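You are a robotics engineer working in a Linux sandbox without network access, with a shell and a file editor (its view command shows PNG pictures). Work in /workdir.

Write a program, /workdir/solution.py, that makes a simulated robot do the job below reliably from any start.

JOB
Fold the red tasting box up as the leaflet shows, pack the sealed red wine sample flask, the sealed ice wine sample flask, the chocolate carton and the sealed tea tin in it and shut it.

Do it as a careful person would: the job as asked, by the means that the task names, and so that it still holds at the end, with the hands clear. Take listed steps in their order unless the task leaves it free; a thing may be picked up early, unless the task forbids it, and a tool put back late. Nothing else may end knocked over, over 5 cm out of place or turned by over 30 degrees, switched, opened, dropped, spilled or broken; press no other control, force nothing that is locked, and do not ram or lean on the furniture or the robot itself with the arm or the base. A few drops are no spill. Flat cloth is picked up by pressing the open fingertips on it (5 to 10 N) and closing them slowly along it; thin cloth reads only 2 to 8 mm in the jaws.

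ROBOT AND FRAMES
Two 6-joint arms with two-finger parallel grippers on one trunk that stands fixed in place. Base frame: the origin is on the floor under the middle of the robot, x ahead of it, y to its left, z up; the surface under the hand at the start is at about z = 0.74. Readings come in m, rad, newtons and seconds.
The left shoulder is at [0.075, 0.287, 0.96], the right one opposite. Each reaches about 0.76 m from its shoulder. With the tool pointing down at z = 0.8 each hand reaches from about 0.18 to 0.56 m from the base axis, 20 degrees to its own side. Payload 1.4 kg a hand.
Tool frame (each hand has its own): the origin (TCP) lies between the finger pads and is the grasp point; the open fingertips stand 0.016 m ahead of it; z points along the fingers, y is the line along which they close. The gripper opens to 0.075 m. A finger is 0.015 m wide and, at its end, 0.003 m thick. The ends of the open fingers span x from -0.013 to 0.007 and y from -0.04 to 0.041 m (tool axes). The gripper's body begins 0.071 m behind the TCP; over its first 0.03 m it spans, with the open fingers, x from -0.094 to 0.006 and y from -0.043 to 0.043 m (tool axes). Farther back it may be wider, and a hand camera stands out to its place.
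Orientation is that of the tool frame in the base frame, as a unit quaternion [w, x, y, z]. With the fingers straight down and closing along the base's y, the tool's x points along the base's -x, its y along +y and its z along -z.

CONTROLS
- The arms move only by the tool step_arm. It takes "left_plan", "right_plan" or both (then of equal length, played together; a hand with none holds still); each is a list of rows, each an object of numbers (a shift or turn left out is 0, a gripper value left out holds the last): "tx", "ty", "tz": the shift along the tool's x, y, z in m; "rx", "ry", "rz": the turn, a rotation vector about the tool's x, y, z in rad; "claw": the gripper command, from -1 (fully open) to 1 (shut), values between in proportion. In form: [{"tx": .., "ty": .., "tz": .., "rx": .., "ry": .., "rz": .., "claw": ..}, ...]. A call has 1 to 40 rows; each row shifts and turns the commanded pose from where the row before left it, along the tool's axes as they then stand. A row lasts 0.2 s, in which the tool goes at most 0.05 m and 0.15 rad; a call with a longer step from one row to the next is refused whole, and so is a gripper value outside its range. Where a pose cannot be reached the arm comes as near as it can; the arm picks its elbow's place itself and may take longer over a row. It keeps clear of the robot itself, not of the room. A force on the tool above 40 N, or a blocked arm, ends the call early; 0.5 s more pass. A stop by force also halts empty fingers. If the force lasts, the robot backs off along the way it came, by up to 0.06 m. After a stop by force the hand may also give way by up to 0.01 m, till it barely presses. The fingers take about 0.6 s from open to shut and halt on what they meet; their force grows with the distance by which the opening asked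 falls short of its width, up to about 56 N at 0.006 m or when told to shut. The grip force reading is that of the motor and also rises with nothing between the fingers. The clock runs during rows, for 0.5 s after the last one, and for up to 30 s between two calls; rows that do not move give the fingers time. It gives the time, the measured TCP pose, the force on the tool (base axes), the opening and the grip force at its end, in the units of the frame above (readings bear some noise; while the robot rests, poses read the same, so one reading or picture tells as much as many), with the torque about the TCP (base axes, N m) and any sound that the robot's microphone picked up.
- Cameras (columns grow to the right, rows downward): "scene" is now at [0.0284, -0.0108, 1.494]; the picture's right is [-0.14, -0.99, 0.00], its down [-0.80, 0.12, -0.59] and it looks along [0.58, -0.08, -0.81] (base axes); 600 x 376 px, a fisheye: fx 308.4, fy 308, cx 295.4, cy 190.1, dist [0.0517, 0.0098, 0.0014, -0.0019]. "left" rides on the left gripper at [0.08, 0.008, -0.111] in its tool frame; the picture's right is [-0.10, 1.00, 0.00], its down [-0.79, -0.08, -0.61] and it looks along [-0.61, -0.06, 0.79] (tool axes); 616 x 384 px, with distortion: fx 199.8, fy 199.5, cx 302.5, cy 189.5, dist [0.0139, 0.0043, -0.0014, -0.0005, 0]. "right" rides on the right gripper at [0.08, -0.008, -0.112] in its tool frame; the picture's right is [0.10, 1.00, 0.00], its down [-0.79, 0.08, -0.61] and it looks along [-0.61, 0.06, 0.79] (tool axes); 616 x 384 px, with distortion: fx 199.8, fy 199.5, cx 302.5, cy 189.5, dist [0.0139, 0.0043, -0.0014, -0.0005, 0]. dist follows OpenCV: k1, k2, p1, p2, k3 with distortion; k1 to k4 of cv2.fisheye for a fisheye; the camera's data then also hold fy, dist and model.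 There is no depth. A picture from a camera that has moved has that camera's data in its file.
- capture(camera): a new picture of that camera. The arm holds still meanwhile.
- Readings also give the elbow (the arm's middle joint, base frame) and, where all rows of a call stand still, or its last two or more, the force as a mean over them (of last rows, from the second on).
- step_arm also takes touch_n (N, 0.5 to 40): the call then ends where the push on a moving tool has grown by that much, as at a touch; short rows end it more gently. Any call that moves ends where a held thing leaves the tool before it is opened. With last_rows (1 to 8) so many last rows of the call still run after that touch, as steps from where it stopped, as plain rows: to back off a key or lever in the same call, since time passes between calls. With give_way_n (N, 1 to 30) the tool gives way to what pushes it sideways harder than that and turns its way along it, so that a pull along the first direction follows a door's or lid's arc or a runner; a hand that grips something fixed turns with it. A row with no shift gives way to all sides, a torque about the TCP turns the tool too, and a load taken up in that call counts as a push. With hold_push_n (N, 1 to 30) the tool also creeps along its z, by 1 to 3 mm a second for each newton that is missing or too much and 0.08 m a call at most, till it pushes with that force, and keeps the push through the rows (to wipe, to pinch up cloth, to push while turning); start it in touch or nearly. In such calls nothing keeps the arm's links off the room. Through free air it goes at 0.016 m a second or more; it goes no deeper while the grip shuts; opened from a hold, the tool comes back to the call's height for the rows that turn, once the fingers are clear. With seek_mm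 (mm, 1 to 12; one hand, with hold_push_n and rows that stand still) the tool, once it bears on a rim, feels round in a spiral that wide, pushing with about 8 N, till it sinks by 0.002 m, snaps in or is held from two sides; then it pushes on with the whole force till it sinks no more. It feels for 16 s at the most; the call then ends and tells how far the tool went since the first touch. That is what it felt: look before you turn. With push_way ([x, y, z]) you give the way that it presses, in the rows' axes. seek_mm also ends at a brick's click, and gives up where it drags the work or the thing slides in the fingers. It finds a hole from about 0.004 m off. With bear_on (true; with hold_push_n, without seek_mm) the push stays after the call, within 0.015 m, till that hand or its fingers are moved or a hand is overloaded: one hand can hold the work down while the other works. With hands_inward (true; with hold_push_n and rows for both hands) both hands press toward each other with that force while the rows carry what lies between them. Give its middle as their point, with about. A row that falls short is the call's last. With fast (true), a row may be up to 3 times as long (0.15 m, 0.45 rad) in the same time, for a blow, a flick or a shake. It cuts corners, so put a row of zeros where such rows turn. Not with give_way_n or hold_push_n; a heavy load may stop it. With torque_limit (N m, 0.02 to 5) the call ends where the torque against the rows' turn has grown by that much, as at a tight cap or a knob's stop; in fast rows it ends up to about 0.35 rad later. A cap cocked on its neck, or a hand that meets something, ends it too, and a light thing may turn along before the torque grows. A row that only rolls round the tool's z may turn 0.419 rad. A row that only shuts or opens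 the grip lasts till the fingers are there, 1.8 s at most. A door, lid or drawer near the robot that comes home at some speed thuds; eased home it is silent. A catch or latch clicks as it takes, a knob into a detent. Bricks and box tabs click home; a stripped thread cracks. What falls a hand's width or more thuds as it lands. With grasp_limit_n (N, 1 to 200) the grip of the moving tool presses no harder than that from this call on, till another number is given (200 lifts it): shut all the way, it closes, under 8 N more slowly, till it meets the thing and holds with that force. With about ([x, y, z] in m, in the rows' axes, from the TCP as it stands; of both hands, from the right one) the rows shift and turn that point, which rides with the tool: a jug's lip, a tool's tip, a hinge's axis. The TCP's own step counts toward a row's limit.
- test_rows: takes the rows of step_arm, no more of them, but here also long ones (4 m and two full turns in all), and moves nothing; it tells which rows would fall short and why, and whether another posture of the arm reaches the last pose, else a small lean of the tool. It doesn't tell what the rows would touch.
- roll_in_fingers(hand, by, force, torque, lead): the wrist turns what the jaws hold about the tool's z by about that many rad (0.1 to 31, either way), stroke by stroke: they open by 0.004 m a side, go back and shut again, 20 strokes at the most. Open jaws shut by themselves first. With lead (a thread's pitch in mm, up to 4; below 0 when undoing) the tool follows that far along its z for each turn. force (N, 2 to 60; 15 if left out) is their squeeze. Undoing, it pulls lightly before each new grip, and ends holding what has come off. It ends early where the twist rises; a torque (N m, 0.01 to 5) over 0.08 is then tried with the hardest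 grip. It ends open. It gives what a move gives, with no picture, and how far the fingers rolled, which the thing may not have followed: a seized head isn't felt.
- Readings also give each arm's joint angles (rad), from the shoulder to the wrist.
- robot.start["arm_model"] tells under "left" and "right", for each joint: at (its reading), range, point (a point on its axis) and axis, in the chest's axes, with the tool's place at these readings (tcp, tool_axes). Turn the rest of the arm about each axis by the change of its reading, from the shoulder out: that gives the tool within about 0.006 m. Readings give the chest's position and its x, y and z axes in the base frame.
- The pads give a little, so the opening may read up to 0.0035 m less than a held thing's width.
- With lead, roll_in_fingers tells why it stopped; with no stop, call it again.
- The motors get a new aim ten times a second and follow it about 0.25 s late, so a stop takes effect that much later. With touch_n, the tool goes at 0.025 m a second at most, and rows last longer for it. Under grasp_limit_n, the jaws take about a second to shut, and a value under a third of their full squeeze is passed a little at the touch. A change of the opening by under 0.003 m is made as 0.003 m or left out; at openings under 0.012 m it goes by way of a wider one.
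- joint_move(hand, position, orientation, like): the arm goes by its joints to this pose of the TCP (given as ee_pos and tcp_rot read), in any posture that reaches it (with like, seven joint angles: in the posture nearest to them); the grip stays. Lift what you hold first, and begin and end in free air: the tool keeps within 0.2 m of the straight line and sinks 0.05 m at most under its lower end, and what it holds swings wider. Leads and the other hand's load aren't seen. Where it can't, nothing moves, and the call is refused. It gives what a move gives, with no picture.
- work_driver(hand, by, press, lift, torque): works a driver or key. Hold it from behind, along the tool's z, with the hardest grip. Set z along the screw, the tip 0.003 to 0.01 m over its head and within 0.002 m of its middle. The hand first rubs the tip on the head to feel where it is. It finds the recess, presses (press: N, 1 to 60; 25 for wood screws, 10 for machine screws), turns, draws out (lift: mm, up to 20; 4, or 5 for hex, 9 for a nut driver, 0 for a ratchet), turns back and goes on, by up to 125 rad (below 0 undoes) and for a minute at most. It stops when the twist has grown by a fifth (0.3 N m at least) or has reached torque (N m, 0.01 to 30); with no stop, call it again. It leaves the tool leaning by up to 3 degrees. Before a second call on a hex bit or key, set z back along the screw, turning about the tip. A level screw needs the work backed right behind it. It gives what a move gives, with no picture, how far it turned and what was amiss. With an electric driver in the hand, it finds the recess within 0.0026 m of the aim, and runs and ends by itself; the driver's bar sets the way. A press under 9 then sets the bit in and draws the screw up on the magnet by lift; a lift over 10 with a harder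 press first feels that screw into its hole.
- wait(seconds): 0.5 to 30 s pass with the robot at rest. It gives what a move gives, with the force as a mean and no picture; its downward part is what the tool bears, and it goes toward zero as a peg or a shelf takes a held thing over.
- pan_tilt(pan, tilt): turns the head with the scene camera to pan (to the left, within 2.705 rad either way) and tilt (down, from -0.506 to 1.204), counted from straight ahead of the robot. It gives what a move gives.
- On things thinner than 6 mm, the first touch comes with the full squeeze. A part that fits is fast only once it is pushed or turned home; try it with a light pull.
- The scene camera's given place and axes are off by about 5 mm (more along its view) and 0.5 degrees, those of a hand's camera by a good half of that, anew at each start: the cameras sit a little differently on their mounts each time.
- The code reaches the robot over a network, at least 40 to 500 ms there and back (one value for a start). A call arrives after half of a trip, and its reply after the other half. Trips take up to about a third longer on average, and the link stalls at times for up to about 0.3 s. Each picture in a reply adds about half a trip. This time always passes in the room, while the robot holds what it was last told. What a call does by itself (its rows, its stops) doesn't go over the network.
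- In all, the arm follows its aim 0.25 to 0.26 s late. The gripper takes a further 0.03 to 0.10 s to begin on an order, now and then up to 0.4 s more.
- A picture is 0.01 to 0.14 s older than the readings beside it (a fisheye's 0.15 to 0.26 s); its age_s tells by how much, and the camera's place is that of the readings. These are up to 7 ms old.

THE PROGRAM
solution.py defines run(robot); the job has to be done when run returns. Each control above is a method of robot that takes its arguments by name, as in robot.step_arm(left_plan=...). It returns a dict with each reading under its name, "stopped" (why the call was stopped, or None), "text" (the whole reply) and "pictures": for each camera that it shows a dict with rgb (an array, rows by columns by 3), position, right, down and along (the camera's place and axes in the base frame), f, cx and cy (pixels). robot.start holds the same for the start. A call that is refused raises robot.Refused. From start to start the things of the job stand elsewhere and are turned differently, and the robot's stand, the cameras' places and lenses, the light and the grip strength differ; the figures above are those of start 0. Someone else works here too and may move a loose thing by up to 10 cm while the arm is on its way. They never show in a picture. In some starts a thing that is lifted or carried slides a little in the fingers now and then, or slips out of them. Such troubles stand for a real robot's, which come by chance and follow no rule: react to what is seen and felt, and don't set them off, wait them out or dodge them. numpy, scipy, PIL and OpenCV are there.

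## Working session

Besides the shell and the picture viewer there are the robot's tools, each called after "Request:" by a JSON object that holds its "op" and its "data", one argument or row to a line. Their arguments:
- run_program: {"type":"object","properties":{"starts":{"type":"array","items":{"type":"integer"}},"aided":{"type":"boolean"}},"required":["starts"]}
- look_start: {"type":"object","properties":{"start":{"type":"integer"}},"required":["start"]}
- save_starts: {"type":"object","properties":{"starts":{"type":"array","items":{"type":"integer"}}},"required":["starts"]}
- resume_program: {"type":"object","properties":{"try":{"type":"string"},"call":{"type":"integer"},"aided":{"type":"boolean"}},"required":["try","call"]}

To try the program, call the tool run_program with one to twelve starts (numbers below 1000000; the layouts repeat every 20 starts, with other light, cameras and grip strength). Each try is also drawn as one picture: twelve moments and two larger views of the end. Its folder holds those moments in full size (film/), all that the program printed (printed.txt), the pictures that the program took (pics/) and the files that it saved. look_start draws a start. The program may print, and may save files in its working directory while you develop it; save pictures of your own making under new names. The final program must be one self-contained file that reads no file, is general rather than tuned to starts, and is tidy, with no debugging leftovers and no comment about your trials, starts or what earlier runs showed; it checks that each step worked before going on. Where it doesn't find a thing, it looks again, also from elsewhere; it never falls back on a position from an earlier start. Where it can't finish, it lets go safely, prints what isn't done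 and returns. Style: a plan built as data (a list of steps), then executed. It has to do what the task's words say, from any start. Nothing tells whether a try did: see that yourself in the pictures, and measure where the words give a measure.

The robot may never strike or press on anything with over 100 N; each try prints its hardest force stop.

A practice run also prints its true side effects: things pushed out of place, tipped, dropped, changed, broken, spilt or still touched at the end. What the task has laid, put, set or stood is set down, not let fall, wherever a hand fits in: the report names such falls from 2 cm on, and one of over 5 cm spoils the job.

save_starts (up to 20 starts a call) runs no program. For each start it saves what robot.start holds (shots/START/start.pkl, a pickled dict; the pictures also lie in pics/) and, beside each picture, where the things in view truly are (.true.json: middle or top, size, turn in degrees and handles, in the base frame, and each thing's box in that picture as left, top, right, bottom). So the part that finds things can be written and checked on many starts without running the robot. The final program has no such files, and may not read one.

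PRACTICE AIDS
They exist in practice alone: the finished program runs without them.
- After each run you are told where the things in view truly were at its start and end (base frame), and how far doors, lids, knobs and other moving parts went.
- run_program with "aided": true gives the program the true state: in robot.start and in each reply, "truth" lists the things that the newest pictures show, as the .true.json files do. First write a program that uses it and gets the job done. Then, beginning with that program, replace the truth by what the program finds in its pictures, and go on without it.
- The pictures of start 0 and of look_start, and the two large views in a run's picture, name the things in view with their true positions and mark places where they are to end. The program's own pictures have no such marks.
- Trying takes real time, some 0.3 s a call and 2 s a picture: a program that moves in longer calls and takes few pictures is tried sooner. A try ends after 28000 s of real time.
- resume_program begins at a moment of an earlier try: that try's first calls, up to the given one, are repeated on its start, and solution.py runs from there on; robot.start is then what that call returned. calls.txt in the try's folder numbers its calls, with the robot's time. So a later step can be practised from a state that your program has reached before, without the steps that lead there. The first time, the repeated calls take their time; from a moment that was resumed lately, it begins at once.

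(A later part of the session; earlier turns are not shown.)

```bash
cd /workdir; cat src/e_rig.py src/f_steps.py
```

```text
# ---------------------------------------------------------------- moving

# Where the fingertips are to be in the base frame, the grip's width (None: as it is), and the force and torque
# with which they are to press there.
Aim = namedtuple('Aim', 'tip R width wrench')
NO_PUSH = np.zeros(6)


def blend(a, b, part):
    return Aim(a.tip + (b.tip - a.tip) * part, a.R @ matrix(rotvec(a.R.T @ b.R) * part),
               a.width + (b.width - a.width) * part, a.wrench + (b.wrench - a.wrench) * part)


def as_steps(command, rows):
    """Aims and their commands as rows of step_arm, each a step from the command before."""
    for aim, (tip, R) in rows:
        (last_tip, last_R), command = command, (tip, R)
        shift = (tip - last_tip - TIP * (R - last_R)[:, 2]) @ last_R / 1000
        values = [*shift, *rotvec(last_R.T @ R), np.clip(1 - 2 * aim.width / OPEN, -1, 1)]
        yield dict(zip(('tx', 'ty', 'tz', 'rx', 'ry', 'rz', 'claw'), map(float, values)))


class Rig:
    """The robot, with what is known of its errors and of the box."""

    def __init__(self, robot):
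        self.robot, self.reply = robot, robot.start
        self.arms = {h: Arm(robot.start['arm_model'][h], np.array(robot.start['chest position'])) for h in HANDS}
        self.belief = Belief(self.arms)
        self.bias = {h: np.zeros(6) for h in HANDS}
        self.command = {h: self.read(h) for h in HANDS}
        self.aim = {h: Aim(*self.tool(h), self.width(h), NO_PUSH) for h in HANDS}
        self.spots, self.course, self.load, self.clicks, self.attempt = {}, [], {}, 0, 0

    def call(self, control, **arguments):
        reply = getattr(self.robot, control)(**arguments)
        if 'left_ee_pos' in reply:
            self.reply = reply
        self.clicks += (reply.get('heard') or '').count('click')
        return reply

    def read(self, hand):
        w, x, y, z = self.reply[hand + '_tcp_rot']
        R = Rotation.from_quat([x, y, z, w]).as_matrix()
        return 1000 * np.array(self.reply[hand + '_ee_pos']) + TIP * R[:, 2], R

    def q(self, hand):
        return self.arms[hand].solve(*self.read(hand), np.array(self.reply[hand + '_joint angles'])[JOINTS])[0]

    def width(self, hand):
        return 1000 * self.reply[hand + '_gripper_width']

    def tool(self, hand):
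        return self.belief.tool(hand, self.q(hand))

    def at(self, hand, point=(0, 0, 0)):
        """Where a point of the tool, given from the tip, truly is in the box frame."""
        tip, R = self.tool(hand)
        return self.belief.in_box(tip + R @ point)

    def pose(self, place, R, width=None, point=(0, 0, 0), force=(0, 0, 0)):
        """The Aim that puts a point of the tool at a place and presses there, all given in the box frame."""
        origin, axes = self.belief.box
        lever, force = axes @ R @ point, axes @ force
        return Aim(origin + axes @ place - lever, axes @ R, width, np.r_[force, np.cross(lever, force)])

    def stance(self, hand, q, aim):
        """The joints' command for an aim that they reach at q, and the arm's balls, both true and as commanded."""
        arm, width = self.arms[hand], aim.width or 0
        command = arm.pressing(q, aim.wrench) + self.bias[hand]
        return command, np.array([self.belief.balls(hand, q, width), arm.balls(command, width)])

    def route(self, paths, step, swing):
        """Cut the hands' paths into rows. Gives each hand's aims and commands, row by row."""
        aims, q = dict(self.aim), {h: self.q(h) for h in HANDS}
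        balls = {h: self.stance(h, q[h], aims[h])[1] for h in HANDS}
        least_gap = min(5, clearance(*balls.values()) - 3)
        rows = {h: [] for h in paths}
        for k in range(max(map(len, paths.values()))):
            goals = {h: path[min(k, len(path) - 1)] for h, path in paths.items()}
            goals = {h: g._replace(width=aims[h].width) if g.width is None else g for h, g in goals.items()}
            count = int(np.ceil(max(max(norm(g.tip - aims[h].tip) / step, norm(rotvec(aims[h].R.T @ g.R)) / swing,
                                        norm((g.wrench - aims[h].wrench)[:3]) / 2.5, 1) for h, g in goals.items())))
            for i in range(count):
                for h, goal in goals.items():
                    aim, arm = blend(aims[h], goal, (i + 1) / count), self.arms[h]
                    q[h], miss = self.belief.joints(h, aim.tip, aim.R, q[h])
                    command, balls[h] = self.stance(h, q[h], aim)
                    if miss > 1 or arm.room(command) < 0.012 or shelf_clearance(balls[h]) < 1:
                        raise OutOfReach(f'the {h} hand cannot reach {self.belief.in_box(aim.tip).round()}')
                    rows[h].append((aim, arm.pose(command)[:2]))
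                if clearance(*balls.values()) < least_gap:
                    raise OutOfReach('the hands would meet')
            aims.update(goals)
        return rows

    def go(self, paths, step=30, swing=0.11, slips=2, **options):
        """Take each hand through its list of aims, both in step, by at most step (mm) and swing (rad) a row.
        It goes on after a few stops for card that slides out from between the fingers."""
        rows = self.route(paths, step, swing)
        while any(rows.values()):
            plans = {h + '_plan': list(as_steps(self.command[h], rows[h][:40])) for h in rows}
            reply = self.call('step_arm', **plans, **options)
            cut = re.search(r'(?:stopped in|out of reach.*?) row (\d+)', reply['text'])
            done = int(cut[1]) if cut else 40
            for h in rows:
                (self.aim[h], self.command[h]), rows[h] = rows[h][:done][-1], rows[h][done:]
            if reply['stopped']:
                remainder = {h: [self.aim[h]] + [aim for aim, _ in rows.get(h, [])] for h in HANDS}
                for h in HANDS:
                    self.start_anew(h)
                if 'left the tool' in reply['stopped']:
                    if slips and not self.load:
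                        return self.go(remainder, step + 1, swing + 0.005, slips - 1, **options)
                    self.load = {}
            if reply['stopped'] or 'out of reach' in reply['text']:
                raise Failed(f"a move was cut short ({reply['stopped'] or 'out of reach'})")

    def start_anew(self, hand):
        """The robot has taken the hand's present pose for its command."""
        self.command[hand], self.aim[hand] = self.read(hand), Aim(*self.tool(hand), self.aim[hand].width, NO_PUSH)

    def pin(self, hand):
        """Give the robot the hand's command outright, in case a row that fell short has left it elsewhere."""
        tip, R = self.command[hand]
        self.call('joint_move', hand=hand, position=list((tip - TIP * R[:, 2]) / 1000),
                  orientation=list(np.roll(Rotation.from_matrix(R).as_quat(), 1)), like=self.reply[hand + '_joint angles'])

    def settle(self, *hands, within=1.5, tries=2):
        """Work off what sag and friction leave between free hands and their aims."""
        for _ in range(tries):
            off = [h for h in hands if norm(self.tool(h)[0] - self.aim[h].tip) > within]
            if not off:
                return
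            for h in off:
                q = self.q(h)
                wanted = self.belief.joints(h, self.aim[h].tip, self.aim[h].R, q)[0]
                self.bias[h] = np.clip(self.bias[h] + 0.8 * (wanted - q), -0.04, 0.04)
            self.go({h: [self.aim[h]] for h in off})

    def pinch(self, aims, **options):
        """Shut the fingers on the card at these aims."""
        self.go({h: [aim] * 2 for h, aim in aims.items()}, step=15, **options)
        if min(map(self.width, aims)) < CARD / 4:
            raise Failed('the fingers have missed the card')

    def wait(self, seconds):
        self.call('wait', seconds=seconds)

    def shoot(self, camera):
        picture = self.call('capture', camera=camera)['pictures'][camera]
        return Shot(camera, picture, {h: self.q(h) for h in HANDS}, {h: self.width(h) for h in HANDS})

    def learn(self, shot, radius=8):
        """Update the belief by a shot; the aims follow, so that the hands stay where they are."""
        q = {h: self.belief.joints(h, aim.tip, aim.R, self.q(h))[0] for h, aim in self.aim.items()}
        counts = self.belief.update(shot, radius)
        self.aim = {h: Aim(*self.belief.tool(h, q[h]), aim.width, aim.wrench) for h, aim in self.aim.items()}
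        return counts

    def look(self, camera, radius=8):
        return self.learn(self.shoot(camera), radius)

    def check(self, hand, shift=3):
        """Take a fresh look at the box, which may have slid, with this hand's camera or else another."""
        self.belief.loosen(shift)
        if not any(self.look(camera, 10) for camera in (hand, OTHER[hand], 'scene')):
            raise Failed('the box is not where it was')

    def posture(self, hand, aim):
        """The joint readings for an aim, the arm's balls there, and how freely it gets there (below 0: not at all)."""
        q, miss = self.belief.joints(hand, aim.tip, aim.R, self.arms[hand].posture(aim.tip, aim.R))
        balls = self.stance(hand, q, aim)[1]
        gap = min(shelf_clearance(balls), (balls[0, 2 * len(FINGER):] @ [0, 0, 1, -1]).min() - TABLE - 4)
        return q, balls, -miss if miss > 1 else min(300 * (self.arms[hand].room(q) - 0.05), 2 * gap - 8, 100 * (q[2] - 0.4))

    def lifted(self, hand, aim, height):
        """An aim without its push and at least this high over the table, leaning if only that gets it there."""
        aim = aim._replace(tip=vec(*aim.tip[:2], max(aim.tip[2], TABLE + height)), wrench=NO_PUSH)
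        axis = np.cross(aim.tip - self.arms[hand].points[0], UP)
        leaning = (aim._replace(R=turn(axis / norm(axis), lean) @ aim.R) for lean in range(0, 31, 5))
        return next((a for a in leaning if self.posture(hand, a)[2] > 0), aim)

    def card_gap(self, hand, aim):
        """The gap between the card and a hand there, with the sample that it may hold."""
        load = [np.r_[aim.tip + turn(UP, angle) @ U * 35, 9] for angle in range(0, 360, 45) if hand in self.load]
        return card_clearance(self.belief.angles, self.belief.in_box([*self.posture(hand, aim)[1][0], *load]))

    def over(self, hand, goal, height, start=None):
        """A path up to this height, or as much higher as the card needs, across as the joints take it, and down."""
        for level in range(height, 251, 30):
            ends = [self.lifted(hand, aim, level) for aim in (start or self.aim[hand], goal)]
            a, b = (self.posture(hand, aim)[0] for aim in ends)
            across = [self.lifted(hand, Aim(*self.belief.tool(hand, a + (b - a) * k / 9), goal.width, NO_PUSH), level - 10)
                      for k in range(1, 9)]
            if all(self.card_gap(hand, aim) > 14 for aim in across):
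                break
        return [ends[0], across[2], across[5], ends[1], goal]

    def travel(self, goals, height=85):
        """Take the hands over the work to their goals: together, one after the other, or by way of their rests."""
        paths = {h: self.over(h, goal, height) for h, goal in goals.items()}
        choices = [paths] + [{h: path if h == first else path[:1] * 3 + path for h, path in paths.items()} for first in goals]
        away = {h: self.over(h, rest(h), height) for h in goals}
        back = {h: self.over(h, goal, height, rest(h))[1:] for h, goal in goals.items()}
        for last in goals:
            choices.append({h: away[h] + away[h][-1:] * 3 + back[h] if h == last else path[:1] * 4 + path
                            for h, path in paths.items()})
        for choice in choices:
            try:
                return self.go(choice, step=40, swing=0.135)
            except OutOfReach as error:
                reason = error
        raise reason


def rest(hand):
    """Where a hand waits, out of the other one's way and out of the head camera's view of the box."""
    return Aim(vec(300, 430 * SIGN[hand], 930), down(-30 * SIGN[hand], -10), None, NO_PUSH)


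# ---------------------------------------------------------------- getting ready

# Poses of the left hand (ahead of the box, to its side, height, yaw, pitch, roll) from which it looks at the blank.
LOOKOUTS = [(20, 170, 130, -45, -15, 0), (-30, 130, 70, 20, -25, 0), (90, 130, 60, -10, -5, -25),
            (30, 170, 60, -10, -15, 15), (20, 110, 60, -60, -35, 0), (-40, 140, 60, -90, -5, 20),
            (20, 140, 60, -100, -10, -12), (40, 140, 70, -135, -10, 15), (0, 150, 90, -60, -15, 0)]


def park(rig, *hands, height=130):
    rig.travel({h: rest(h) for h in hands or HANDS}, height)


def calibrate(rig):
    """Find the blank, and learn from its outline where the hands truly are."""
    park(rig)
    rig.call('pan_tilt', pan=0, tilt=1.05)
    rig.wait(0.5)
    belief, shot = rig.belief, rig.shoot('scene')
    belief.assume(belief.PLACE, (400, 0, 0), 10)
    belief.search(shot, 240, range(-180, 180, 3))
    if not belief.update(shot, 8):
        raise Failed('the flat box is not to be seen')
    origin = np.clip(belief.box[0], (350, -70, TABLE), (400, 70, TABLE))
    fits = dict.fromkeys(HANDS, 0)
    for *place, yaw, pitch, roll in LOOKOUTS:
        try:
            rig.go({h: [Aim(origin + mirrored(h, place), mirrored(h, down(yaw, pitch, roll)), 0, NO_PUSH)] * 3
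                    for h in HANDS}, swing=0.13)
        except OutOfReach:
            continue
        for h in HANDS:
            fits[h] += bool(rig.look(h, 28))
    if min(fits.values()) < 5:
        raise Failed("the hands' cameras do not make out the flat box")
    belief.table, belief.leaflet = survey_table(belief, shot)


def sight(rig, name, shot, near, span, lift=0, yaws=ALL_YAWS):
    """Look for a sample in a shot. If it is there, note the x and y of its body and the way its cap points."""
    item = ITEMS[name]
    spot, score = find_item(rig.belief, shot, item, near, span, lift, yaws)
    rig.say('sight', name[:4], shot.camera, rig.belief.in_box(spot)[:2].round(), spot[2], round(score, 2), round(cap_evidence(rig.belief, shot, item, spot, lift), 2) if item.flask else '')  # dev
    rig.spots.pop(name, None)
    if score > 0.4:
        rig.spots[name] = spot + 180 * UP * (item.flask and cap_evidence(rig.belief, shot, item, spot, lift) < 0)
    return name in rig.spots


def middle(item, spot):
    """The middle of a sample, cap included, on the table."""
    return vec(*spot[:2], TABLE) + turn(UP, spot[2]) @ U * item.flask * CAP / 2


def footprint(item, spot):
    """Points round a sample, cap included, on the table."""
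    half = vec(item.length + item.flask * CAP, item.width, 0) / 2 - item.corner * (U + V)
    rays = np.array([turn(UP, angle) @ U for angle in range(10, 360, 20)])
    return middle(item, spot) + (np.sign(rays) * half + item.corner * rays) @ turn(UP, spot[2]).T


def recognise(rig, shots, creases):
    """Fit the box to some shots, the head camera's first, whatever the angles of these creases were thought to be.
    Where it does not fit, search the table for it."""
    belief = rig.belief

    def revise():
        return any([belief.revise(shots, POSTURES[crease]) for crease in creases])

    def fit():
        return 2 * sum(bool(rig.learn(shot, 10)) for shot in shots) > len(shots)

    belief.loosen(4)
    for crease in {c for name in creases for c in lineage(name)}:
        belief.expect(crease, belief.angles[crease], 7 if crease in creases else 4)
    rig.measured(creases)  # dev
    x, P = belief.x.copy(), belief.P.copy()
    for searches in range(3):
        for k in range(searches):
            rig.say('FAILED fit: searching')  # dev
            if k:
                revise()
            belief.search(shots[0], 140, range(-90, 91, 3))
        revise()
        if fit() and (not revise() or fit()):
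            rig.cheat()  # dev
            rig.tell(','.join(creases))  # dev
            return
        belief.x, belief.P = x.copy(), P.copy()
    raise Failed('the box does not look as it should')


def survey(rig, creases=()):
    """Take the hands out of the way and find the box again with the head camera. Gives the shot."""
    park(rig)
    shot = rig.shoot('scene')
    recognise(rig, [shot], creases)
    return shot


def measure(rig, creases):
    """Look at the box with all cameras, for the angles of some creases."""
    origin = np.clip(rig.belief.box[0], (330, -100, TABLE), (420, 100, TABLE))
    rig.travel({h: Aim(origin + mirrored(h, (-30, 185, 100)), mirrored(h, down(-10)), 0, NO_PUSH) for h in HANDS}, 100)
    recognise(rig, [rig.shoot(camera) for camera in ('scene', *HANDS)], creases)


def locate(rig, name, shot):
    """Find a sample in a shot of the head camera, or else with its hand's camera from a few places over the table."""
    hand, origin = ITEMS[name].hand, rig.belief.box[0]
    if sight(rig, name, shot, (430, origin[1] + 200 * SIGN[hand]), 330):
        return
    for x, y in ((320, 0), (300, 240), (480, 240), (480, 0), (380, 400)):
        above = vec(x, origin[1] + y * SIGN[hand], TABLE)
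        rig.travel({hand: rig.lifted(hand, Aim(above, down(), OPEN, NO_PUSH), 150)})
        if sight(rig, name, rig.shoot(hand), above - 40 * U, 150):
            return
    raise Failed(f'the {name} is nowhere to be seen')


def locate_all(rig):
    shot = survey(rig)
    for name in ITEMS:
        locate(rig, name, shot)


# ---------------------------------------------------------------- making room

# Where the box is best folded (x, y, yaw), and what it and the fingers then take up of the table, in the box frame.
BENCH, MIDDLE = vec(375, 0, 0), vec(340, 0, 0)
ELBOW_ROOM = bounds(np.array([(u, s * v) for u, v in ((-190, 165), (-20, 185), (50, 185), (220, 158), (292, 105))
                              for s in (1, -1)]))


def relative(place, points):
    """Points of the base frame in the frame of a box at this place."""
    return (points - vec(*place[:2], TABLE)) @ turn(UP, place[2])


def sweep_gaps(course, points):
    """The gaps between some points and the flat blank, all along a course."""
    places = np.vstack([np.linspace(a, b, 6) for a, b in zip(course, course[1:])])
    return np.array([min(beyond(name, relative(place, points)).min() for name in PANELS) for place in places])


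def leaflet_gap(rig, place):
    """The gap between the leaflet and the flat blank at a place."""
    return away_from(rig.belief.leaflet, RIM[::3] @ turn(UP, place[2]).T + place).min()


def choose_bench(rig):
    """Choose where to fold the box and by what course to slide it there, clear of the leaflet and the flasks."""
    flasks = np.vstack([footprint(item, rig.spots[name]) for name, item in ITEMS.items() if item.flask])

    def cost(place):
        crowding = max(0, 12 - leaflet_gap(rig, place)) + max(0, -away_from(ELBOW_ROOM, relative(place, flasks)).min())
        return norm((place - BENCH) / [25, 70, 7]) ** 2 + crowding

    start = rig.belief.place
    bench = min(BENCH + np.mgrid[-40:21:5, -120:41:5, -9:10:3].reshape(3, -1).T, key=cost)

    def course(detour):
        return [start, (start + bench) / 2 + detour, bench]

    def ease(detour):
        return (np.minimum(sweep_gaps(course(detour), flasks), 6).sum() + 5 * min(leaflet_gap(rig, course(detour)[1]), 10)
                - norm(detour) / 10)

    rig.course = course(max(np.mgrid[-30:31:15, -60:1:15, 0:1].reshape(3, -1).T, key=ease))
    rig.say('course', *np.round(rig.course), 'cost', round(cost(bench), 1), 'gaps', sweep_gaps(rig.course, flasks).round()[[0, 2, 5, 8, 11]], round(leaflet_gap(rig, bench)))  # dev


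def room_beside(rig, points):
    """How far points lie from where the blank will slide and be folded."""
    return min(sweep_gaps(rig.course, points).min() - 10, away_from(ELBOW_ROOM, relative(rig.course[-1], points)).min())


def is_at(rig, place):
    return (np.abs(rig.belief.place - place) < [9, 7, 3]).all()
```

```bash
cd /workdir; cat src/g_fold.py
```

```text
# ---------------------------------------------------------------- folding

class Hold:
    """A fingertip that keeps the box down, at that one of some places and in that posture in which it has
    most room beside the other hand's work."""

    def __init__(self, rig, hand, places, work, force):
        self.rig, self.hand = rig, hand
        busy = np.hstack([rig.posture(OTHER[hand], aim)[1] for aim in work])

        def room(choice):
            _, balls, free = rig.posture(hand, rig.pose(*choice, 0, force=force))
            arm = rig.belief.in_box(balls[0])
            return min(free, clearance(balls, busy), 3 * card_clearance(rig.belief.angles, arm[arm[:, 2] > 25]) - 10)

        choices = [(vec(*place, 2), mirrored(hand, turn(U, roll) @ down(yaw, pitch)))
                   for place in places for yaw in (20, -15, -50, -90, -125) for pitch in (0, -20, -35) for roll in (0, -25)]
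        self.place, self.R = max(choices, key=room)
        rig.say('hold', self.place, self.R[:, 0], self.R[:, 2], round(room((self.place, self.R))))  # dev
        self.spot = rig.pose(self.place, self.R, 0)
        self.above = rig.pose(self.place + 10 * UP, self.R, 0)

    def take(self, force):
        self.spot = self.rig.pose(self.place, self.R, 0)
        self.rig.go({self.hand: [self.press(0), self.press(force)]}, step=8)

    def press(self, force, against=(0, 0, 0)):
        return self.spot._replace(wrench=np.r_[self.rig.belief.box[1] @ against - force * UP, 0, 0, 0])


class Side:
    """A side that lies on the table, as worked on at this u and pitch with the flat back of its hand's shut fingers."""

    def __init__(self, rig, hand, u, pitch):
        self.rig, self.hand, self.name, self.length = rig, hand, hand + ' side', 51
        self.hinge, self.out, self.R = PANELS[self.name].hinge + u * U, PANELS[self.name].out, down(0, pitch)
        self.touch = vec(6 * (pitch < 0), -2 * SIGN[hand], 0)

    @property
    def angle(self):
        return self.rig.belief.angles[self.name]

    def ray(self, angle):
        return self.out * cos(angle) + UP * sin(angle)

    def leaning(self, place, lean, force=(0, 0, 0)):
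        """The leading fingertip at a place given from the crease, the hand leaning over the side (below 0: away)."""
        return self.rig.pose(self.hinge + place, turn(np.cross(self.out, UP), lean) @ self.R, 0, self.touch, force)

    def pose(self, place, lean, force=(0, 0, 0)):
        """The same, with as nearly this lean as the arm can take."""
        aims = [self.leaning(place, lean + change, force) for change in sorted(range(-15, 16, 3), key=abs)]
        return next((aim for aim in aims if self.rig.posture(self.hand, aim)[2] > 4), aims[0])

    def extremes(self):
        """The poses between which the work lies."""
        return [self.leaning(reach * self.ray(angle), lean, -push * self.ray(angle - 15))
                for reach, angle, lean, push in ((60, 0, -10, 0), (51, 52, 22, 9), (38, 145, -30, 0))]

    def room(self):
        return min(25, *(self.rig.posture(self.hand, aim)[2] for aim in self.extremes()))


def take_position(rig, side, hold):
    """Hold the box down with one hand, bring the other beside the side's edge and look."""
    beside = side.pose(side.out * (side.length + 10) + 10 * UP, 15)
    rig.travel({side.hand: beside, hold.hand: hold.above})
    rig.settle(*HANDS, within=2.5, tries=1)
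    hold.take(12)
    rig.check(side.hand)


def prise(rig, side, hold, push=12):
    """Get a side's edge off the table: press on it toward the crease and take it up by friction."""
    out, length = side.out, side.length
    for _ in range(5):
        if side.angle > 9:
            return
        rig.go({side.hand: [side.pose(out * (length + 7) + 3 * UP, 15), side.pose(out * (length + 5), 15, -2 * UP),
                            side.pose(out * length, 15, -3 * out - 2 * UP), side.pose(out * length, 15, -push * out - 2 * UP)],
                hold.hand: [hold.press(14)] * 3 + [hold.press(14, 0.7 * push * out)]}, step=5)
        arc = [(0, 1), (3, 1), (7, 1), (12, 1), (19, 1), (28, 0.95), (38, 0.9), (48, 0.8), (58, 0.6)]
        rig.go({side.hand: [side.pose(length * side.ray(a), 15 + 0.15 * a,
                                      min(2.5, 1 + 0.3 * a) * side.ray(a + 90) - push * part * side.ray(a)) for a, part in arc],
                hold.hand: [hold.press(14, 0.7 * push * part * cos(a) * out) for a, part in arc]}, step=20)
        rig.go({side.hand: [side.pose((length + 9) * side.ray(42), 15), side.pose(out * (length + 10) + 14 * UP, 15)],
                hold.hand: [hold.press(10)]})
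        rig.belief.expect(side.name, 16, 12)
        rig.belief.loosen(2)
        rig.look(side.hand, 12)
        rig.look(hold.hand, 8)
        rig.tell('prise')  # dev
    raise Failed(f'the {side.name} does not come off the table')


def overfold(rig, side, hold, to, seconds):
    """Go under a raised side, bend it this far over and keep it there while the crease sets."""
    length, start = side.length, side.angle

    def under(angle, push):
        lean = np.interp(angle, [10, 50], [-10, -30])
        place = length * side.ray(angle) - 13 * side.ray(max(angle, 85 + lean))
        return side.pose(vec(*place[:2], max(place[2], 0) + 1), lean, push * side.ray(min(angle + 90, max(angle + 90, 150))))

    first = under(start, 0)
    path = [first._replace(tip=first.tip + rig.belief.box[1] @ side.out * 9)]
    path += [under(a, np.interp(a, [start, start + 25], [1, 2.5])) for a in np.linspace(start, to, 10)]
    rig.go({side.hand: path + [under(to, 4)], hold.hand: [hold.press(10)]}, step=13)
    rig.wait(seconds)
    rig.go({side.hand: [side.pose((length - 10) * side.ray(a), -30) for a in (to - 25, 100, 60)]}, step=20)
    rig.belief.expect(side.name, 0.6 * to, 8)


def raise_side(rig, hand):
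    s = SIGN[hand]
    side = max((Side(rig, hand, *way) for way in ((0, 0), (-25, 0), (25, 0), (40, 0), (-40, 0), (-30, -12))), key=Side.room)
    rig.say('side', side.hinge, side.touch, round(side.room()))  # dev
    hold = Hold(rig, OTHER[hand], [(side.hinge[0] + 5, -v * s) for v in (38, 20)], side.extremes()[1:], 8 * side.out - 14 * UP)
    take_position(rig, side, hold)
    prise(rig, side, hold)
    overfold(rig, side, hold, 143, 6)


def pinching(direction, flip):
    """Tool axes, as on the flat blank, of fingers that pinch a panel and point this way along it."""
    along = vec(cos(direction), sin(direction), 0)
    return np.c_[np.cross(flip * UP, along), flip * UP, along]


def on_side(hand, angle, u, height, pitch):
    """The place and tool axes of a hand that pinches the side next to it, which stands at this angle."""
    s = SIGN[hand]
    R, shift = placed({hand + ' side': angle})[hand + ' side']
    return R @ vec(u, s * (106 + height), 0) + shift, R @ pinching(-s * (90 + pitch), -s)


def slide(rig, course, hand='right'):
    """Take the box by an upright side and slide it through some places."""
    def grip(pitch, place, width=0, height=31, lift=0):
        point, R = on_side(hand, rig.belief.angles[hand + ' side'], 0, height, pitch)
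        return Aim(vec(*place[:2], TABLE + lift) + turn(UP, place[2]) @ point, turn(UP, place[2]) @ R, width, NO_PUSH)

    def room(pitch):
        return min(20, *(rig.posture(hand, grip(pitch, place, 24, 66))[2] for place in (rig.belief.place, *course)))

    pitch = max((0, -10, 10, -20, -30), key=room)
    rig.travel({hand: grip(pitch, rig.belief.place, 24, 66), OTHER[hand]: rest(OTHER[hand])})
    rig.check(hand)
    start, end = rig.belief.place, course[-1]
    rig.go({hand: [grip(pitch, start, 24, 56), grip(pitch, start, 24)]}, step=15)
    rig.settle(hand, within=2.5, tries=1)
    rig.pinch({hand: grip(pitch, start)})
    rig.go({hand: [grip(pitch, place, lift=2) for place in course]}, step=12, swing=0.07)
    rig.settle(hand, within=3)
    rig.go({hand: [grip(pitch, end, 20)] * 3 + [grip(pitch, end, 20, 85)]})
    rig.belief.assume(Belief.PLACE, end, 1)
    rig.check(hand, 6)
    rig.tell('slid')  # dev


def slide_to_bench(rig):
    course, rig.course = rig.course[1:], rig.course[-1:] * 2
    slide(rig, course)


def fold_ear(rig, hand, end):
    """Pinch an ear and turn it in as far as the wrist goes. Its side is kept short of upright, or the ear would jam."""
    s, e, side, ear = SIGN[hand], {'front': -1, 'back': 1}[end], hand + ' side', f'{hand} {end} ear'
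    start = rig.belief.angles[ear]

    def grip(way, angle, width=0, lift=0):
        R, shift = placed({side: min(rig.belief.angles[side], 84), ear: angle})[ear]
        return rig.pose(R @ vec(e * (92 if way[0] else 104), s * (133 + lift), 0) + shift, R @ turn(U, -90 * s) @ down(*way), width)

    def farthest(way):
        angle = start
        while angle < 150 and rig.posture(hand, grip(way, angle, 28 * (angle == start)))[2] > 0:
            angle += 3
        return angle - 3

    way = max(((yaw, pitch) for pitch in (0, -8, 8, -16, 16, -24) for yaw in (0, 180)),
              key=lambda way: farthest(way) - abs(way[1]) / 2)
    most = farthest(way)
    rig.say(ear, way, most)  # dev
    stroke = [grip(way, a) for a in np.linspace(start, most, int((most - start) / 7) + 2)]
    hold = Hold(rig, OTHER[hand], [(190, -50 * s), (150, -85 * s), (-5, -55 * s)], stroke[::4], -6 * UP)
    rig.travel({hand: grip(way, start, 24, 32), hold.hand: hold.above})
    hold.take(6)
    rig.check(hand)
    rig.go({hand: [grip(way, start, 24, 20), grip(way, start, 24)]}, step=15)
    rig.settle(hand, within=2.5, tries=1)
    rig.pinch({hand: grip(way, start)})
    rig.go({hand: [grip(way, a) for a in (*np.arange(start, most, 7), most)]}, swing=0.135)
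    rig.wait(5)
    back = 0.58 * most
    rig.go({hand: [grip(way, a) for a in np.arange(most, back, -7)] + [grip(way, back, 20)] * 3 + [grip(way, back, 20, 36)]}, swing=0.135)
    rig.belief.expect(ear, back, 8)


TIPS_FORWARD = [(72, pitch, 86, 400) for pitch in (15, 22)]
TIPS_BACK = [(most, -52, lean, 240) for most in (85, 80) for lean in (96, 94)]


def tip_tray(rig, wall, ways, squeeze, end_x):
    """Take the tray by both sides and tip it onto a wall, so that the table folds that wall up. Of the ways to do it
    (how far, the hands' pitch and lean, the x at which the crease then lies) the first within reach is taken."""
    hinge, out, x = PANELS[wall].hinge, PANELS[wall].out, rig.belief.box[0][0]

    def grip(hand, way, tilt, width=0, lift=0, push=0, base=0):
        most, pitch, lean, crease_x = way
        place, R = on_side(hand, rig.belief.angles[hand + ' side'] if width else lean, 25 * out[0], 31 + lift, pitch)
        tipped = turn(np.cross(UP, out), tilt)
        place = hinge + tipped @ (place - hinge)
        place[0] += base + (crease_x - x - hinge[0] - base) * (1 - cos(tilt)) / (1 - cos(most))
        return rig.pose(place, tipped @ R, width, force=-push * UP)

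    def both(stages, **options):
        rig.go({h: [grip(h, way, *stage) for stage in stages] for h in HANDS}, **options)

    def room(way):
        stages = [(0, 24, 35), (0,), (way[0] / 2,), (way[0], 0, 0, 3), (0, 0, 0, 0, moved), (0, 20, 0, 0, moved)]
        postures = [[rig.posture(h, grip(h, way, *stage)) for h in HANDS] for stage in stages]
        return min(min(6, left[2], right[2], clearance(left[1], right[1]) - 7) for left, right in postures)

    moved = max(shift for shift in np.arange(end_x - x, -100, -2) if leaflet_gap(rig, rig.belief.place + shift * U) > 4)
    way = max(ways, key=room)
    angle = way[0]
    rig.say('tip', way, round(room(way)), round(moved))  # dev
    rig.travel({h: grip(h, way, 0, 24, 35) for h in HANDS})
    rig.check('left')
    rig.look('right')
    both([(0, 24, 25), (0, 24)], step=15)
    rig.settle(*HANDS, within=2.5, tries=1)
    tilts = np.linspace(0, angle, 15)
    rig.pinch({h: grip(h, way, 0) for h in HANDS}, grasp_limit_n=min(squeeze + 8 * rig.attempt, 200))
    both([(a, 0, 0, -0.5) for a in tilts] + [(angle, 0, 0, 3)])
    rig.wait(5)
    both([(a, 0, 0, 0, moved) for a in [*tilts[::-1], 0]] + [(0, 20, 0, 0, moved)] * 3)
    both([(0, 20, 40, 0, moved)], grasp_limit_n=200)
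    rig.belief.x[Belief.PLACE] += rig.belief.box[1] @ U * moved
    rig.belief.expect(wall, 36, 6)


# The stages of the roll: the front wall's angle, the inner wall's to it, the hand's lean, the grip's width, the push.
ROLLING = [(0, 0, -5, 0, 0), (60, 8, -15, 0, 1), (80, 22, -20, 20, 1.5), (90, 35, -25, 44, 2), (92, 60, -25, 44, 3),
           (92, 90, -20, 44, 4), (91, 115, -10, 40, 4), (90, 140, 0, 32, 3)]


def expect_square(rig):
    for crease in (*lineage('inner wall'), *lineage('left front ear'), *lineage('right front ear')):
        rig.belief.expect(crease, 90, 1)


def roll_front(rig, hand):
    """Push the front wall up against a side that the other hand keeps upright, roll the inner wall over the ears
    with one finger while the other backs the front wall, and pinch the two together till the tabs are home."""
    s, v, other = SIGN[hand], 26 * SIGN[hand], OTHER[hand]
    R0 = mirrored(hand, down(-90, -15))
    ahead = np.sign(R0[0, 1]) * V

    def at(wall, roll, lean, width, push=0, off=2):
        R, shift = placed({'front wall': wall, 'wall top': roll / 2, 'inner wall': roll / 2})['inner wall']
        edge = R @ vec(-171.5, v, -off) + shift
        aims = [rig.pose(edge + 15 * turn(V, max(wall + roll, 104 + angle)) @ U, turn(V, angle) @ R0, width,
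                         ahead * width / 2, push * R[:, 2]) for angle in range(lean, lean + 31, 3)]
        return next((aim for aim in aims if rig.posture(hand, aim)[2] > 4), aims[0])

    def side(angle, width, lift=0, push=0):
        return rig.pose(*on_side(other, angle, 12, 29 + lift, 5), width, force=push * vec(0, s * 0.5, -1))

    angles = rig.belief.angles
    wall, roll, now = angles['front wall'], angles['wall top'] + angles['inner wall'], angles[other + ' side']
    first = sum(w + r < wall + roll + 15 for w, r, *_ in ROLLING[1:-1])
    stages = [(wall, roll, *ROLLING[first][2:4], 0, off) for off in (14, 2)]
    stages += [(max(w, wall), max(r, roll), *how) for w, r, *how in ROLLING[first + 1:]]
    rig.travel({hand: at(*stages[0]), other: side(now, 24, 35)}, 110)
    rig.go({other: [side(now, 24)]}, step=15)
    rig.pinch({other: side(90, 0)})
    rig.go({other: [side(92, 0, 0, 6)]})
    rig.belief.expect(other + ' side', 91, 2)
    rig.check(hand)

    def astride(z, width, lean=0, push=0):
        return rig.pose((-66, v, z), turn(V, lean) @ R0, width, -ahead * max(width, 6) / 2, -push * UP)

    rig.go({hand: [at(*stage) for stage in stages]}, step=12)
    rig.go({hand: [astride(4, 26, 0, 10)]}, step=12)
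    rig.go({hand: [astride(7, 24), astride(8, 14)]}, step=12)
    rig.go({hand: [astride(8, 0, -3), astride(8, 0, -8), astride(8, 0)]}, step=12)
    rig.wait(2)
    rig.go({hand: [rig.pose((-63, v, z), R0, 26) for z in (10, 10, 10, 75)], other: [side(90, 20)] * 3 + [side(90, 20, 40)]})
    expect_square(rig)


def press_tabs(rig, hand):
    """Pinch the rolled wall lightly, which brings its tabs over their slots, and press it down till they click."""
    other, s = OTHER[hand], SIGN[hand]

    def pinch(z, width):
        return rig.pose((-63, 66 * s, z), mirrored(hand, down(-90, -15)), width)

    def press(z, force=0):
        return rig.pose((-62, -62 * s, z), turn(V, 8) @ mirrored(other, down(-10, 0, -8)), 0, force=-force * UP)

    rig.travel({hand: pinch(68, 30), other: press(66)})
    rig.check(other)
    rig.look(hand)
    rig.go({hand: [pinch(58, 30), pinch(12, 30)], other: [press(60)]}, step=15)
    rig.settle(*HANDS)
    rig.go({hand: [pinch(12, 0)] * 2}, grasp_limit_n=8)
    rig.go({other: [press(53, 20)]})
    rig.go({hand: [pinch(12, 24)] * 2}, grasp_limit_n=200)
    for force in (24, 28):
        if rig.clicks < 2:
            rig.go({other: [press(53, force)]})
    rig.go({other: [press(53), press(85)], hand: [pinch(12, 24), pinch(80, 24)]})
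    expect_square(rig)
```

```bash
cd /workdir; cat src/h_lid.py src/i_pack.py src/z_run.py
```

```text
# ---------------------------------------------------------------- the lid

# How a flap of the lid is folded: where the left hand would pinch it, which ways the fingers may point along it, at
# which angles the back wall and the lid may be meanwhile, how far it is bent and for how many seconds.
Flap = namedtuple('Flap', 'spot ways lids angle seconds')
WING = Flap((196, 126, 0), (108, 116, 124, 132, 140), [(45, 42), (50, 47)], 152, 20)
TUCK = Flap((262, 45, 0), (130, 140, 150), [(45, 15), (45, 25)], 110, 8)
# The way of the fingertip that pushes the tuck in and lowers it: u, z, the hand's lean, the grip's width, the push.
TUCKING = [(-63, 106, -1, 50, 0), (-57, 96, -10, 47, 0.6), (-50, 87, -15, 47, 1.2), (-44, 81, -16, 47, 1.7),
           (-47, 59, -17, 50, 1.3), (-53, 52, -14, 54, 0.9)]


def lid_angles(rig):
    return rig.belief.angles['back wall'], rig.belief.angles['lid']


def fold_lid_flap(rig, hand, name, flap):
    """Pinch a wing or the tuck, and turn it in as far as the wrist goes, with the lid where that is farthest.
    Then bend the lid up by it, which brings the other flaps nearer."""
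    s, other, start = SIGN[hand], OTHER[hand], rig.belief.angles[name]
    above, astride = (46, 35, 35), (46, 0, 35)

    def grip(way, back, lid, angle, width=0, away=0, sink=0):
        places = placed({'back wall': back, 'lid': lid, name: angle})
        R, shift = places[name]
        return rig.pose(R @ mirrored(hand, flap.spot) + shift - sink * sin(angle - start) * places['lid'][0][:, 2],
                        R @ pinching(-s * way, -s), width, away * UP)

    def reaches(*stage):
        return rig.posture(hand, grip(*stage))[2] > 0

    def span(choice):
        way, bent = choice
        least = next((a for a in start + np.arange(0, 41, 5)
                      if all(reaches(way, *lid_angles(rig), a, *how) for how in (above, astride, ()))), None)
        most = next((a for a in range(flap.angle, 80, -2) if reaches(way, *bent, a)), 0)
        return (0, 0) if least is None else (most, -least)

    way, bent = max(((way, bent) for way in flap.ways for bent in flap.lids), key=span)
    most, least = span((way, bent)) * vec(1, -1)
    if not most:
        raise OutOfReach(f'the {hand} hand cannot reach the {name}')
    rig.say(name, way, bent, most, round(least))  # dev
    press = [rig.pose((-25, -96 * s, z), mirrored(other, down(0, 0, -60)), 0, force=-force * UP)
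             for z, force in ((64, 0), (51, 0), (51, 8))]
    rig.travel({hand: grip(way, *lid_angles(rig), least, *above), other: press[0]}, 110)
    rig.go({other: press[1:]}, step=8)
    rig.check(hand)
    rig.settle(hand, within=2.5, tries=1)
    first, upright, sprung = vec(*lid_angles(rig), least), vec(*bent, max(80, least + 15)), 0.62 * most
    rig.go({hand: [grip(way, *first, *astride)]}, step=15)
    rig.pinch({hand: grip(way, *first)})
    stages = [*np.linspace(first, upright, 6), *np.linspace(upright, (*bent, most), 8)[1:]]
    rig.go({hand: [grip(way, *stage) for stage in stages]}, step=15)
    rig.wait(flap.seconds)
    rig.go({hand: [grip(way, *bent, a) for a in np.linspace(most, sprung, 8)]}, step=15)
    free = first[:2]
    far = next((a for a in range(72, 20, -3) if reaches(way, 52, a, sprung)), 0)
    if far > 2.5 * free[1]:
        rig.go({hand: [grip(way, *lid, sprung) for lid in np.linspace(bent, (52, far), 5)]}, step=15)
        rig.wait(4)
        free = vec(43, 0.44 * far)
    rig.go({hand: [grip(way, *free, sprung, *opening) for opening in [(0,)] + [(24,)] * 3 + [(24, 45)]]}, step=15)
    for crease, angle in zip(('back wall', 'lid', name), (*free, 0.6 * most)):
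        rig.belief.expect(crease, angle, 6)


def spread_sides(rig):
    """Push both sides out as far as the ears let them go, to make room for the wings."""
    def at(hand, v, z, push=0):
        return rig.pose(mirrored(hand, (-20, v, z)), mirrored(hand, down(20, 0, 3)), 0, force=push * SIGN[hand] * V)

    rig.travel({h: at(h, 91, 64) for h in HANDS})
    rig.check('left')
    stages = [(91, 40), (103, 40), (103, 40, 3), (103, 40, 3), (103, 40, 3), (103, 40), (91, 40), (91, 80)]
    rig.go({h: [at(h, *stage) for stage in stages] for h in HANDS}, step=10)


def ray(angle):
    return vec(cos(angle), 0, sin(angle))


class Fork:
    """A hand astride the lid's front crease, with the far finger for the lid and the near one for the tuck."""

    def __init__(self, rig, hand):
        self.rig, self.hand = rig, hand

    def near(self, u, z, lean, width, force=(0, 0, 0), finger=-1):
        """The near fingertip at a place, with the hand leaning away from the robot (below 0: toward it)."""
        R = mirrored(self.hand, down(-90, -28))
        return self.rig.pose((u, 10 * SIGN[self.hand], z), turn(V, lean) @ R, width,
                             finger * np.sign(R[0, 1]) * width / 2 * V, force)

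    def far(self, u, z, lean, width=OPEN, force=(0, 0, 0)):
        return self.near(u, z, lean, width, force, 1)

    def on_lid(self, back, lid, lean, width=OPEN, off=(0, 0, 0)):
        u, _, z = vec(66, 0, 1) + 52 * ray(back) + 121.2 * ray(back + lid) - 27 * ray(max(back + lid, 90 - lean)) + off
        return self.far(u, z, lean, width)

    def follow(self, path, step):
        """Go through a path, at whose end nothing may hold the fingers up."""
        self.rig.go({self.hand: path}, step=step)
        if self.rig.tool(self.hand)[0][2] > path[-1].tip[2] + 10:
            raise Failed('the lid is stuck')


def shut_lid(rig, hand):
    """Draw the lid over. While the other hand backs the box, come down on the tuck, push it in and lower it behind
    the front wall. Then press the lid down, and leave straight upward, in case it springs open."""
    s, other, fork = SIGN[hand], OTHER[hand], Fork(rig, hand)

    def backing(u, z, force=0):
        R = turn(V, 16 - z / 7) @ mirrored(other, down(-97, -38))
        return rig.pose((u, (18 - 0.7 * z) * s, z), R, 0, force=-force * UP)

    lookout = rig.pose((-10, -200 * s, 130), mirrored(other, down(-75, -35)), OPEN)
    rig.travel({hand: fork.on_lid(*lid_angles(rig), -10, off=(18, 0, 72)), other: lookout}, 130)
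    rig.check(hand)
    back, lid = lid_angles(rig)
    rig.go({hand: [fork.on_lid(back, lid, -10, off=18 * U)]}, step=20)
    rig.settle(hand, within=2.5, tries=1)
    stages = [(back, lid, -10), (max(back, 70), max(lid, 30), -5), (90, max(lid, 40), -5), (90, max(lid, 50), 3)]
    try:
        fork.follow([fork.on_lid(*stage) for stage in stages], 8)
        rig.belief.expect('back wall', 89, 3)
        rig.belief.expect('lid', stages[-1][1] - 2, 5)
        rig.check(other, 4)
        rig.look(hand)
        rig.tell('drawn')  # dev
        rig.go({other: [backing(130, 100), backing(110, 30), backing(84, 10)]}, step=20)
        rig.settle(*HANDS, within=2.5, tries=1)
        rig.go({other: [backing(62, 9), backing(62, 9), backing(62, 2), backing(62, 2, 8)]}, step=5)
        fork.follow([fork.on_lid(90, 58, 15, width) for width in (OPEN, 50, 50, 50)], 8)
        fork.follow([fork.near(u, z, lean, width, push * U) for u, z, lean, width, push in TUCKING], 5)
        fork.follow([fork.far(-3, 59, 0), fork.far(-5, 54, 3), fork.far(-5, 54, 3, force=-UP)], 4)
        rig.wait(12)
    finally:
        if rig.at(other)[2] < 50:
            rig.go({other: [backing(75, 8), backing(110, 30), backing(130, 100), lookout]}, step=20)
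        rig.go({hand: [rig.lifted(hand, rig.aim[hand], 205)]}, step=15)
    for crease in ('back wall', 'lid', 'tuck'):
        rig.belief.expect(crease, 90, 4)


# ---------------------------------------------------------------- packing

GRIP_HEIGHT = 7


def grip_room(rig, hand, aim):
    """How much room the joints, the elbow's bend and the card leave a hand there."""
    q, balls, free = rig.posture(hand, aim)
    return min(free, 30 * (q[2] - 0.3), 8 + card_clearance(rig.belief.angles, rig.belief.in_box(balls[0])), 15)


def grasp(rig, name, yaw, pitch):
    """The open fingers on both sides of a sample."""
    item, spot = ITEMS[name], rig.spots[name]
    if item.length != item.width:
        yaw = spot[2] + 180 * round((yaw - spot[2]) / 180)
    return Aim(vec(*spot[:2], TABLE + GRIP_HEIGHT), down(yaw, pitch), item.width + 22, NO_PUSH)


def best_way(rig, name, goal):
    """The yaw and pitch that best suit both where a sample lies and goal(yaw, pitch), and the room that they leave."""
    item, spot = ITEMS[name], rig.spots[name]

    def room(way):
        start, end = grasp(rig, name, *way), goal(*way)
        end = end._replace(tip=end.tip + end.R @ start.R.T @ (vec(*spot[:2], TABLE) - middle(item, spot)))
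        return min(grip_room(rig, item.hand, aim) for aim in (start, end)) - abs(way[1]) / 10 + cos(way[0]) / 2

    yaws = spot[2] + np.arange(0, 360, 30 if item.length == item.width else 180)
    way = max(((yaw, pitch) for yaw in yaws for pitch in range(-40, 31, 5)), key=room)
    rig.say('way', way, round(room(way)))  # dev
    return way, room(way)


def pick_up(rig, name, way):
    """Take a sample by its sides, looking at it again at each stage of the way down."""
    item, hand = ITEMS[name], ITEMS[name].hand

    def shift_seen_from(height):
        rig.go({hand: [rig.lifted(hand, grasp(rig, name, *way), height)]}, step=20)
        rig.settle(hand, within=2.5, tries=1)
        before = rig.spots[name]
        if not sight(rig, name, rig.shoot(hand), before, 36):
            raise Failed(f'the {name} has moved')
        return norm((rig.spots[name] - before)[:2])

    rig.travel({hand: rig.lifted(hand, grasp(rig, name, *way), 85)})
    if not sight(rig, name, rig.shoot(hand), rig.spots[name], 120):
        raise Failed(f'the {name} is no longer where it was')
    if not any(shift_seen_from(item.height + 14) < 7 for _ in range(3)) or shift_seen_from(GRIP_HEIGHT) > 12:
        raise Failed(f'the {name} does not stay in its place')
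    rig.go({hand: [rig.aim[hand]._replace(width=0)] * 2}, grasp_limit_n=10)
    if abs(rig.width(hand) - item.width) > 6:
        raise Failed(f'the fingers have missed the {name}')
    rig.load = {hand: rig.aim[hand]}


def carry(rig, name, goal):
    """Pick a sample up and set its middle down where the fingertips of goal(yaw, pitch) are."""
    item, hand = ITEMS[name], ITEMS[name].hand
    way = best_way(rig, name, goal)[0]
    pick_up(rig, name, way)
    rig.travel({hand: rig.lifted(hand, goal(*way)._replace(width=0), 75)}, 75)
    shot = rig.shoot(hand)
    rig.belief.loosen(4)
    rig.learn(shot, 12)
    tip, R = rig.tool(hand)
    offset, yaws = 0, bearing(*R[:2, 1]) + vec(80, 90, 100)
    if sight(rig, name, shot, tip, 18, tip[2] - TABLE - GRIP_HEIGHT, yaws):
        offset = (middle(item, rig.spots[name]) - tip) @ np.cross(R[:, 1], UP)
    aim = goal(*way)
    aim = aim._replace(tip=aim.tip - offset * np.cross(aim.R[:, 1], UP))
    rig.go({hand: [rig.lifted(hand, aim._replace(width=0), 66)]})
    rig.settle(hand)
    rig.go({hand: [aim._replace(width=0, wrench=vec(0, 0, -1, 0, 0, 0))]}, step=12)
    if rig.tool(hand)[0][2] > aim.tip[2] + 9:
        raise Failed(f'the {name} does not go down')
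    rig.load = {}
    rig.go({hand: [aim] * 3 + [rig.lifted(hand, aim, 85)]}, step=15, grasp_limit_n=200)
    shot = rig.shoot(hand)
    rig.belief.loosen(3)
    rig.learn(shot, 12)
    if not sight(rig, name, shot, aim.tip, 24, 0, yaws):
        raise Failed(f'the {name} is not to be seen where it was put')


def is_aside(rig, name):
    return name in rig.spots and room_beside(rig, footprint(ITEMS[name], rig.spots[name])) > -8 * ITEMS[name].flask


def set_aside(rig, name):
    """Move a sample to a free and handy place near by, out of the way of the folding."""
    locate(rig, name, survey(rig))
    item, spot = ITEMS[name], rig.spots[name]
    others = np.vstack([footprint(ITEMS[other], where) for other, where in rig.spots.items() if other != name])

    def merit(place):
        outline = footprint(item, place)
        room = min(room_beside(rig, outline), -away_from(rig.belief.table, outline).max(), cdist(outline, others).min() - 15)
        awkward = max(0, abs(place[0] - 390) - 60) + max(0, abs(place[1]) - 400)
        return min(room, 25) - awkward / 10 - norm((place - spot)[:2]) / 30 - (place[2] != spot[2])

    place = max((vec(x, y * SIGN[item.hand], yaw) for x in range(300, 521, 20) for y in range(60, 561, 15)
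                 for yaw in (spot[2], 0)), key=merit)
    rig.say('aside', place, round(merit(place)))  # dev
    carry(rig, name, lambda yaw, pitch: Aim(middle(item, place) + GRIP_HEIGHT * UP, down(yaw if place[2] else 0, pitch),
                                            item.width + 20, NO_PUSH))


def is_packed(rig, name):
    if name not in rig.spots:
        return False
    u, v, _ = rig.belief.in_box(footprint(ITEMS[name], rig.spots[name])).T
    return -57 < u.min() and u.max() < 64 and np.abs(v).max() < 103


def pack(rig, name):
    """Put a sample in its berth, by way of a handier place if no one grip suits both ends."""
    u, v, yaw = ITEMS[name].berth

    def berth(_, pitch):
        return rig.pose((u, v, CARD + GRIP_HEIGHT), down(yaw, pitch), ITEMS[name].width + 8)

    locate(rig, name, survey(rig))
    if is_packed(rig, name):
        return
    if best_way(rig, name, berth)[1] < 1:
        set_aside(rig, name)
    carry(rig, name, berth)
    rig.tell(name)  # dev


# ---------------------------------------------------------------- the job

def folded(crease, least):
    return lambda rig: rig.belief.angles[crease] >= least


def is_rolled(rig):
    angles = rig.belief.angles
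    return angles['front wall'] > 78 and angles['wall top'] + angles['inner wall'] > 160


def is_shut(rig):
    angles = rig.belief.angles
    return angles['back wall'] > 82 and angles['back wall'] + angles['lid'] > 176


# A step: what it is for, what does it and with which arguments, what tells that it is done (None: having run), and
# which creases are looked at afterward.
Step = namedtuple('Step', 'purpose act arguments done watch', defaults=((), None, ()))
PLAN = [
    Step('find the flat box', calibrate),
    Step('find the samples', locate_all),
    Step('choose where to fold the box', choose_bench),
    *(Step(f'set the {name} aside', set_aside, (name,), partial(is_aside, name=name))
      for name, item in ITEMS.items() if not item.flask),
    Step('fold the right side up', raise_side, ('right',), folded('right side', 72), ['right side']),
    Step('slide the box into place', slide_to_bench, (), lambda rig: is_at(rig, rig.course[-1])),
    Step('find the samples again', locate_all),
    *(Step(f'take the {name} out of the way', set_aside, (name,), partial(is_aside, name=name)) for name in ITEMS),
    Step('fold the left side up', raise_side, ('left',), folded('left side', 72), ['left side']),
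    *(Step(f'fold the {h} {end} ear in', fold_ear, (h, end), folded(f'{h} {end} ear', 74), [f'{h} {end} ear'])
      for h in HANDS for end in ('back', 'front')),
    Step('fold the front wall up', tip_tray, ('front wall', TIPS_FORWARD, 200, 380), folded('front wall', 28),
         ['front wall']),
    Step('roll the inner wall over the ears', roll_front, ('left',), is_rolled, ['inner wall', 'right side']),
    Step('press the tabs home', press_tabs, ('left',), lambda rig: rig.clicks >= 2),
    Step('fold the back wall up', tip_tray, ('back wall', TIPS_BACK, 18, 345), folded('back wall', 26), ['back wall']),
    *(Step(f'pack the {name}', pack, (name,), partial(is_packed, name=name)) for name in ITEMS),
    Step('bring the tray to the middle', slide, ([MIDDLE],), partial(is_at, place=MIDDLE)),
    *(Step(f'fold the {h} wing in', fold_lid_flap, (h, f'{h} wing', WING), folded(f'{h} wing', 85.5),
           ['lid', f'{h} wing']) for h in HANDS),
    Step('fold the tuck in', fold_lid_flap, ('right', 'tuck', TUCK), folded('tuck', 52), ['lid', 'tuck']),
    Step('spread the sides', spread_sides),
    Step('shut the lid', shut_lid, ('left',), is_shut, ['lid', 'tuck'])]


def let_go(rig):
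    """Put back a sample that is still held, stop pressing, open the fingers and lift both hands."""
    for hand, origin in rig.load.items():
        if rig.width(hand) > 15:
            rig.travel({hand: rig.lifted(hand, origin, 40)})
            rig.go({hand: [origin]}, step=12)
    rig.load = {}
    opened = {h: Aim(*rig.tool(h), min(rig.width(h) + 14, OPEN), NO_PUSH) for h in HANDS}
    rig.go({h: [aim] * 3 + [rig.lifted(h, aim, 85)] for h, aim in opened.items()}, step=15, grasp_limit_n=200)
    for hand in HANDS:
        rig.pin(hand)
    rig.show(*HANDS, tag='pinned')  # dev


def carry_out(rig, step, tries=5):
    """Work at a step till it is done. After a mishap, let go and take stock before trying again."""
    mishap = None
    for attempt in range(tries + 1):
        try:
            if mishap:
                let_go(rig)
                survey(rig, step.watch)
                mishap = None
            if attempt and step.watch:
                measure(rig, step.watch)
            if step.done and step.done(rig):
                return
            if attempt < tries:
                rig.say(f'== #{rig.calls} {step.purpose} {attempt or ""}')  # dev
                rig.attempt = attempt
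                step.act(rig, *step.arguments)
                if not step.done:
                    return
        except (Failed, rig.robot.Refused) as error:
            mishap = error
            rig.say(f'#{rig.calls} MISHAP {error}')  # dev
    raise Failed(mishap or f'{tries} tries did not do it')


def run(robot):
    rig = Rig(robot)
    for index, step in enumerate(PLAN):
        try:
            carry_out(rig, step)
        except Failed as error:
            print(f'Could not {step.purpose}: {error}.')
            print('Not done:', '; '.join(later.purpose for later in PLAN[index:]))
            for withdraw in (let_go, park):
                with suppress(Failed, robot.Refused):
                    withdraw(rig)
            return
    print('The box is folded, packed and shut.')
```

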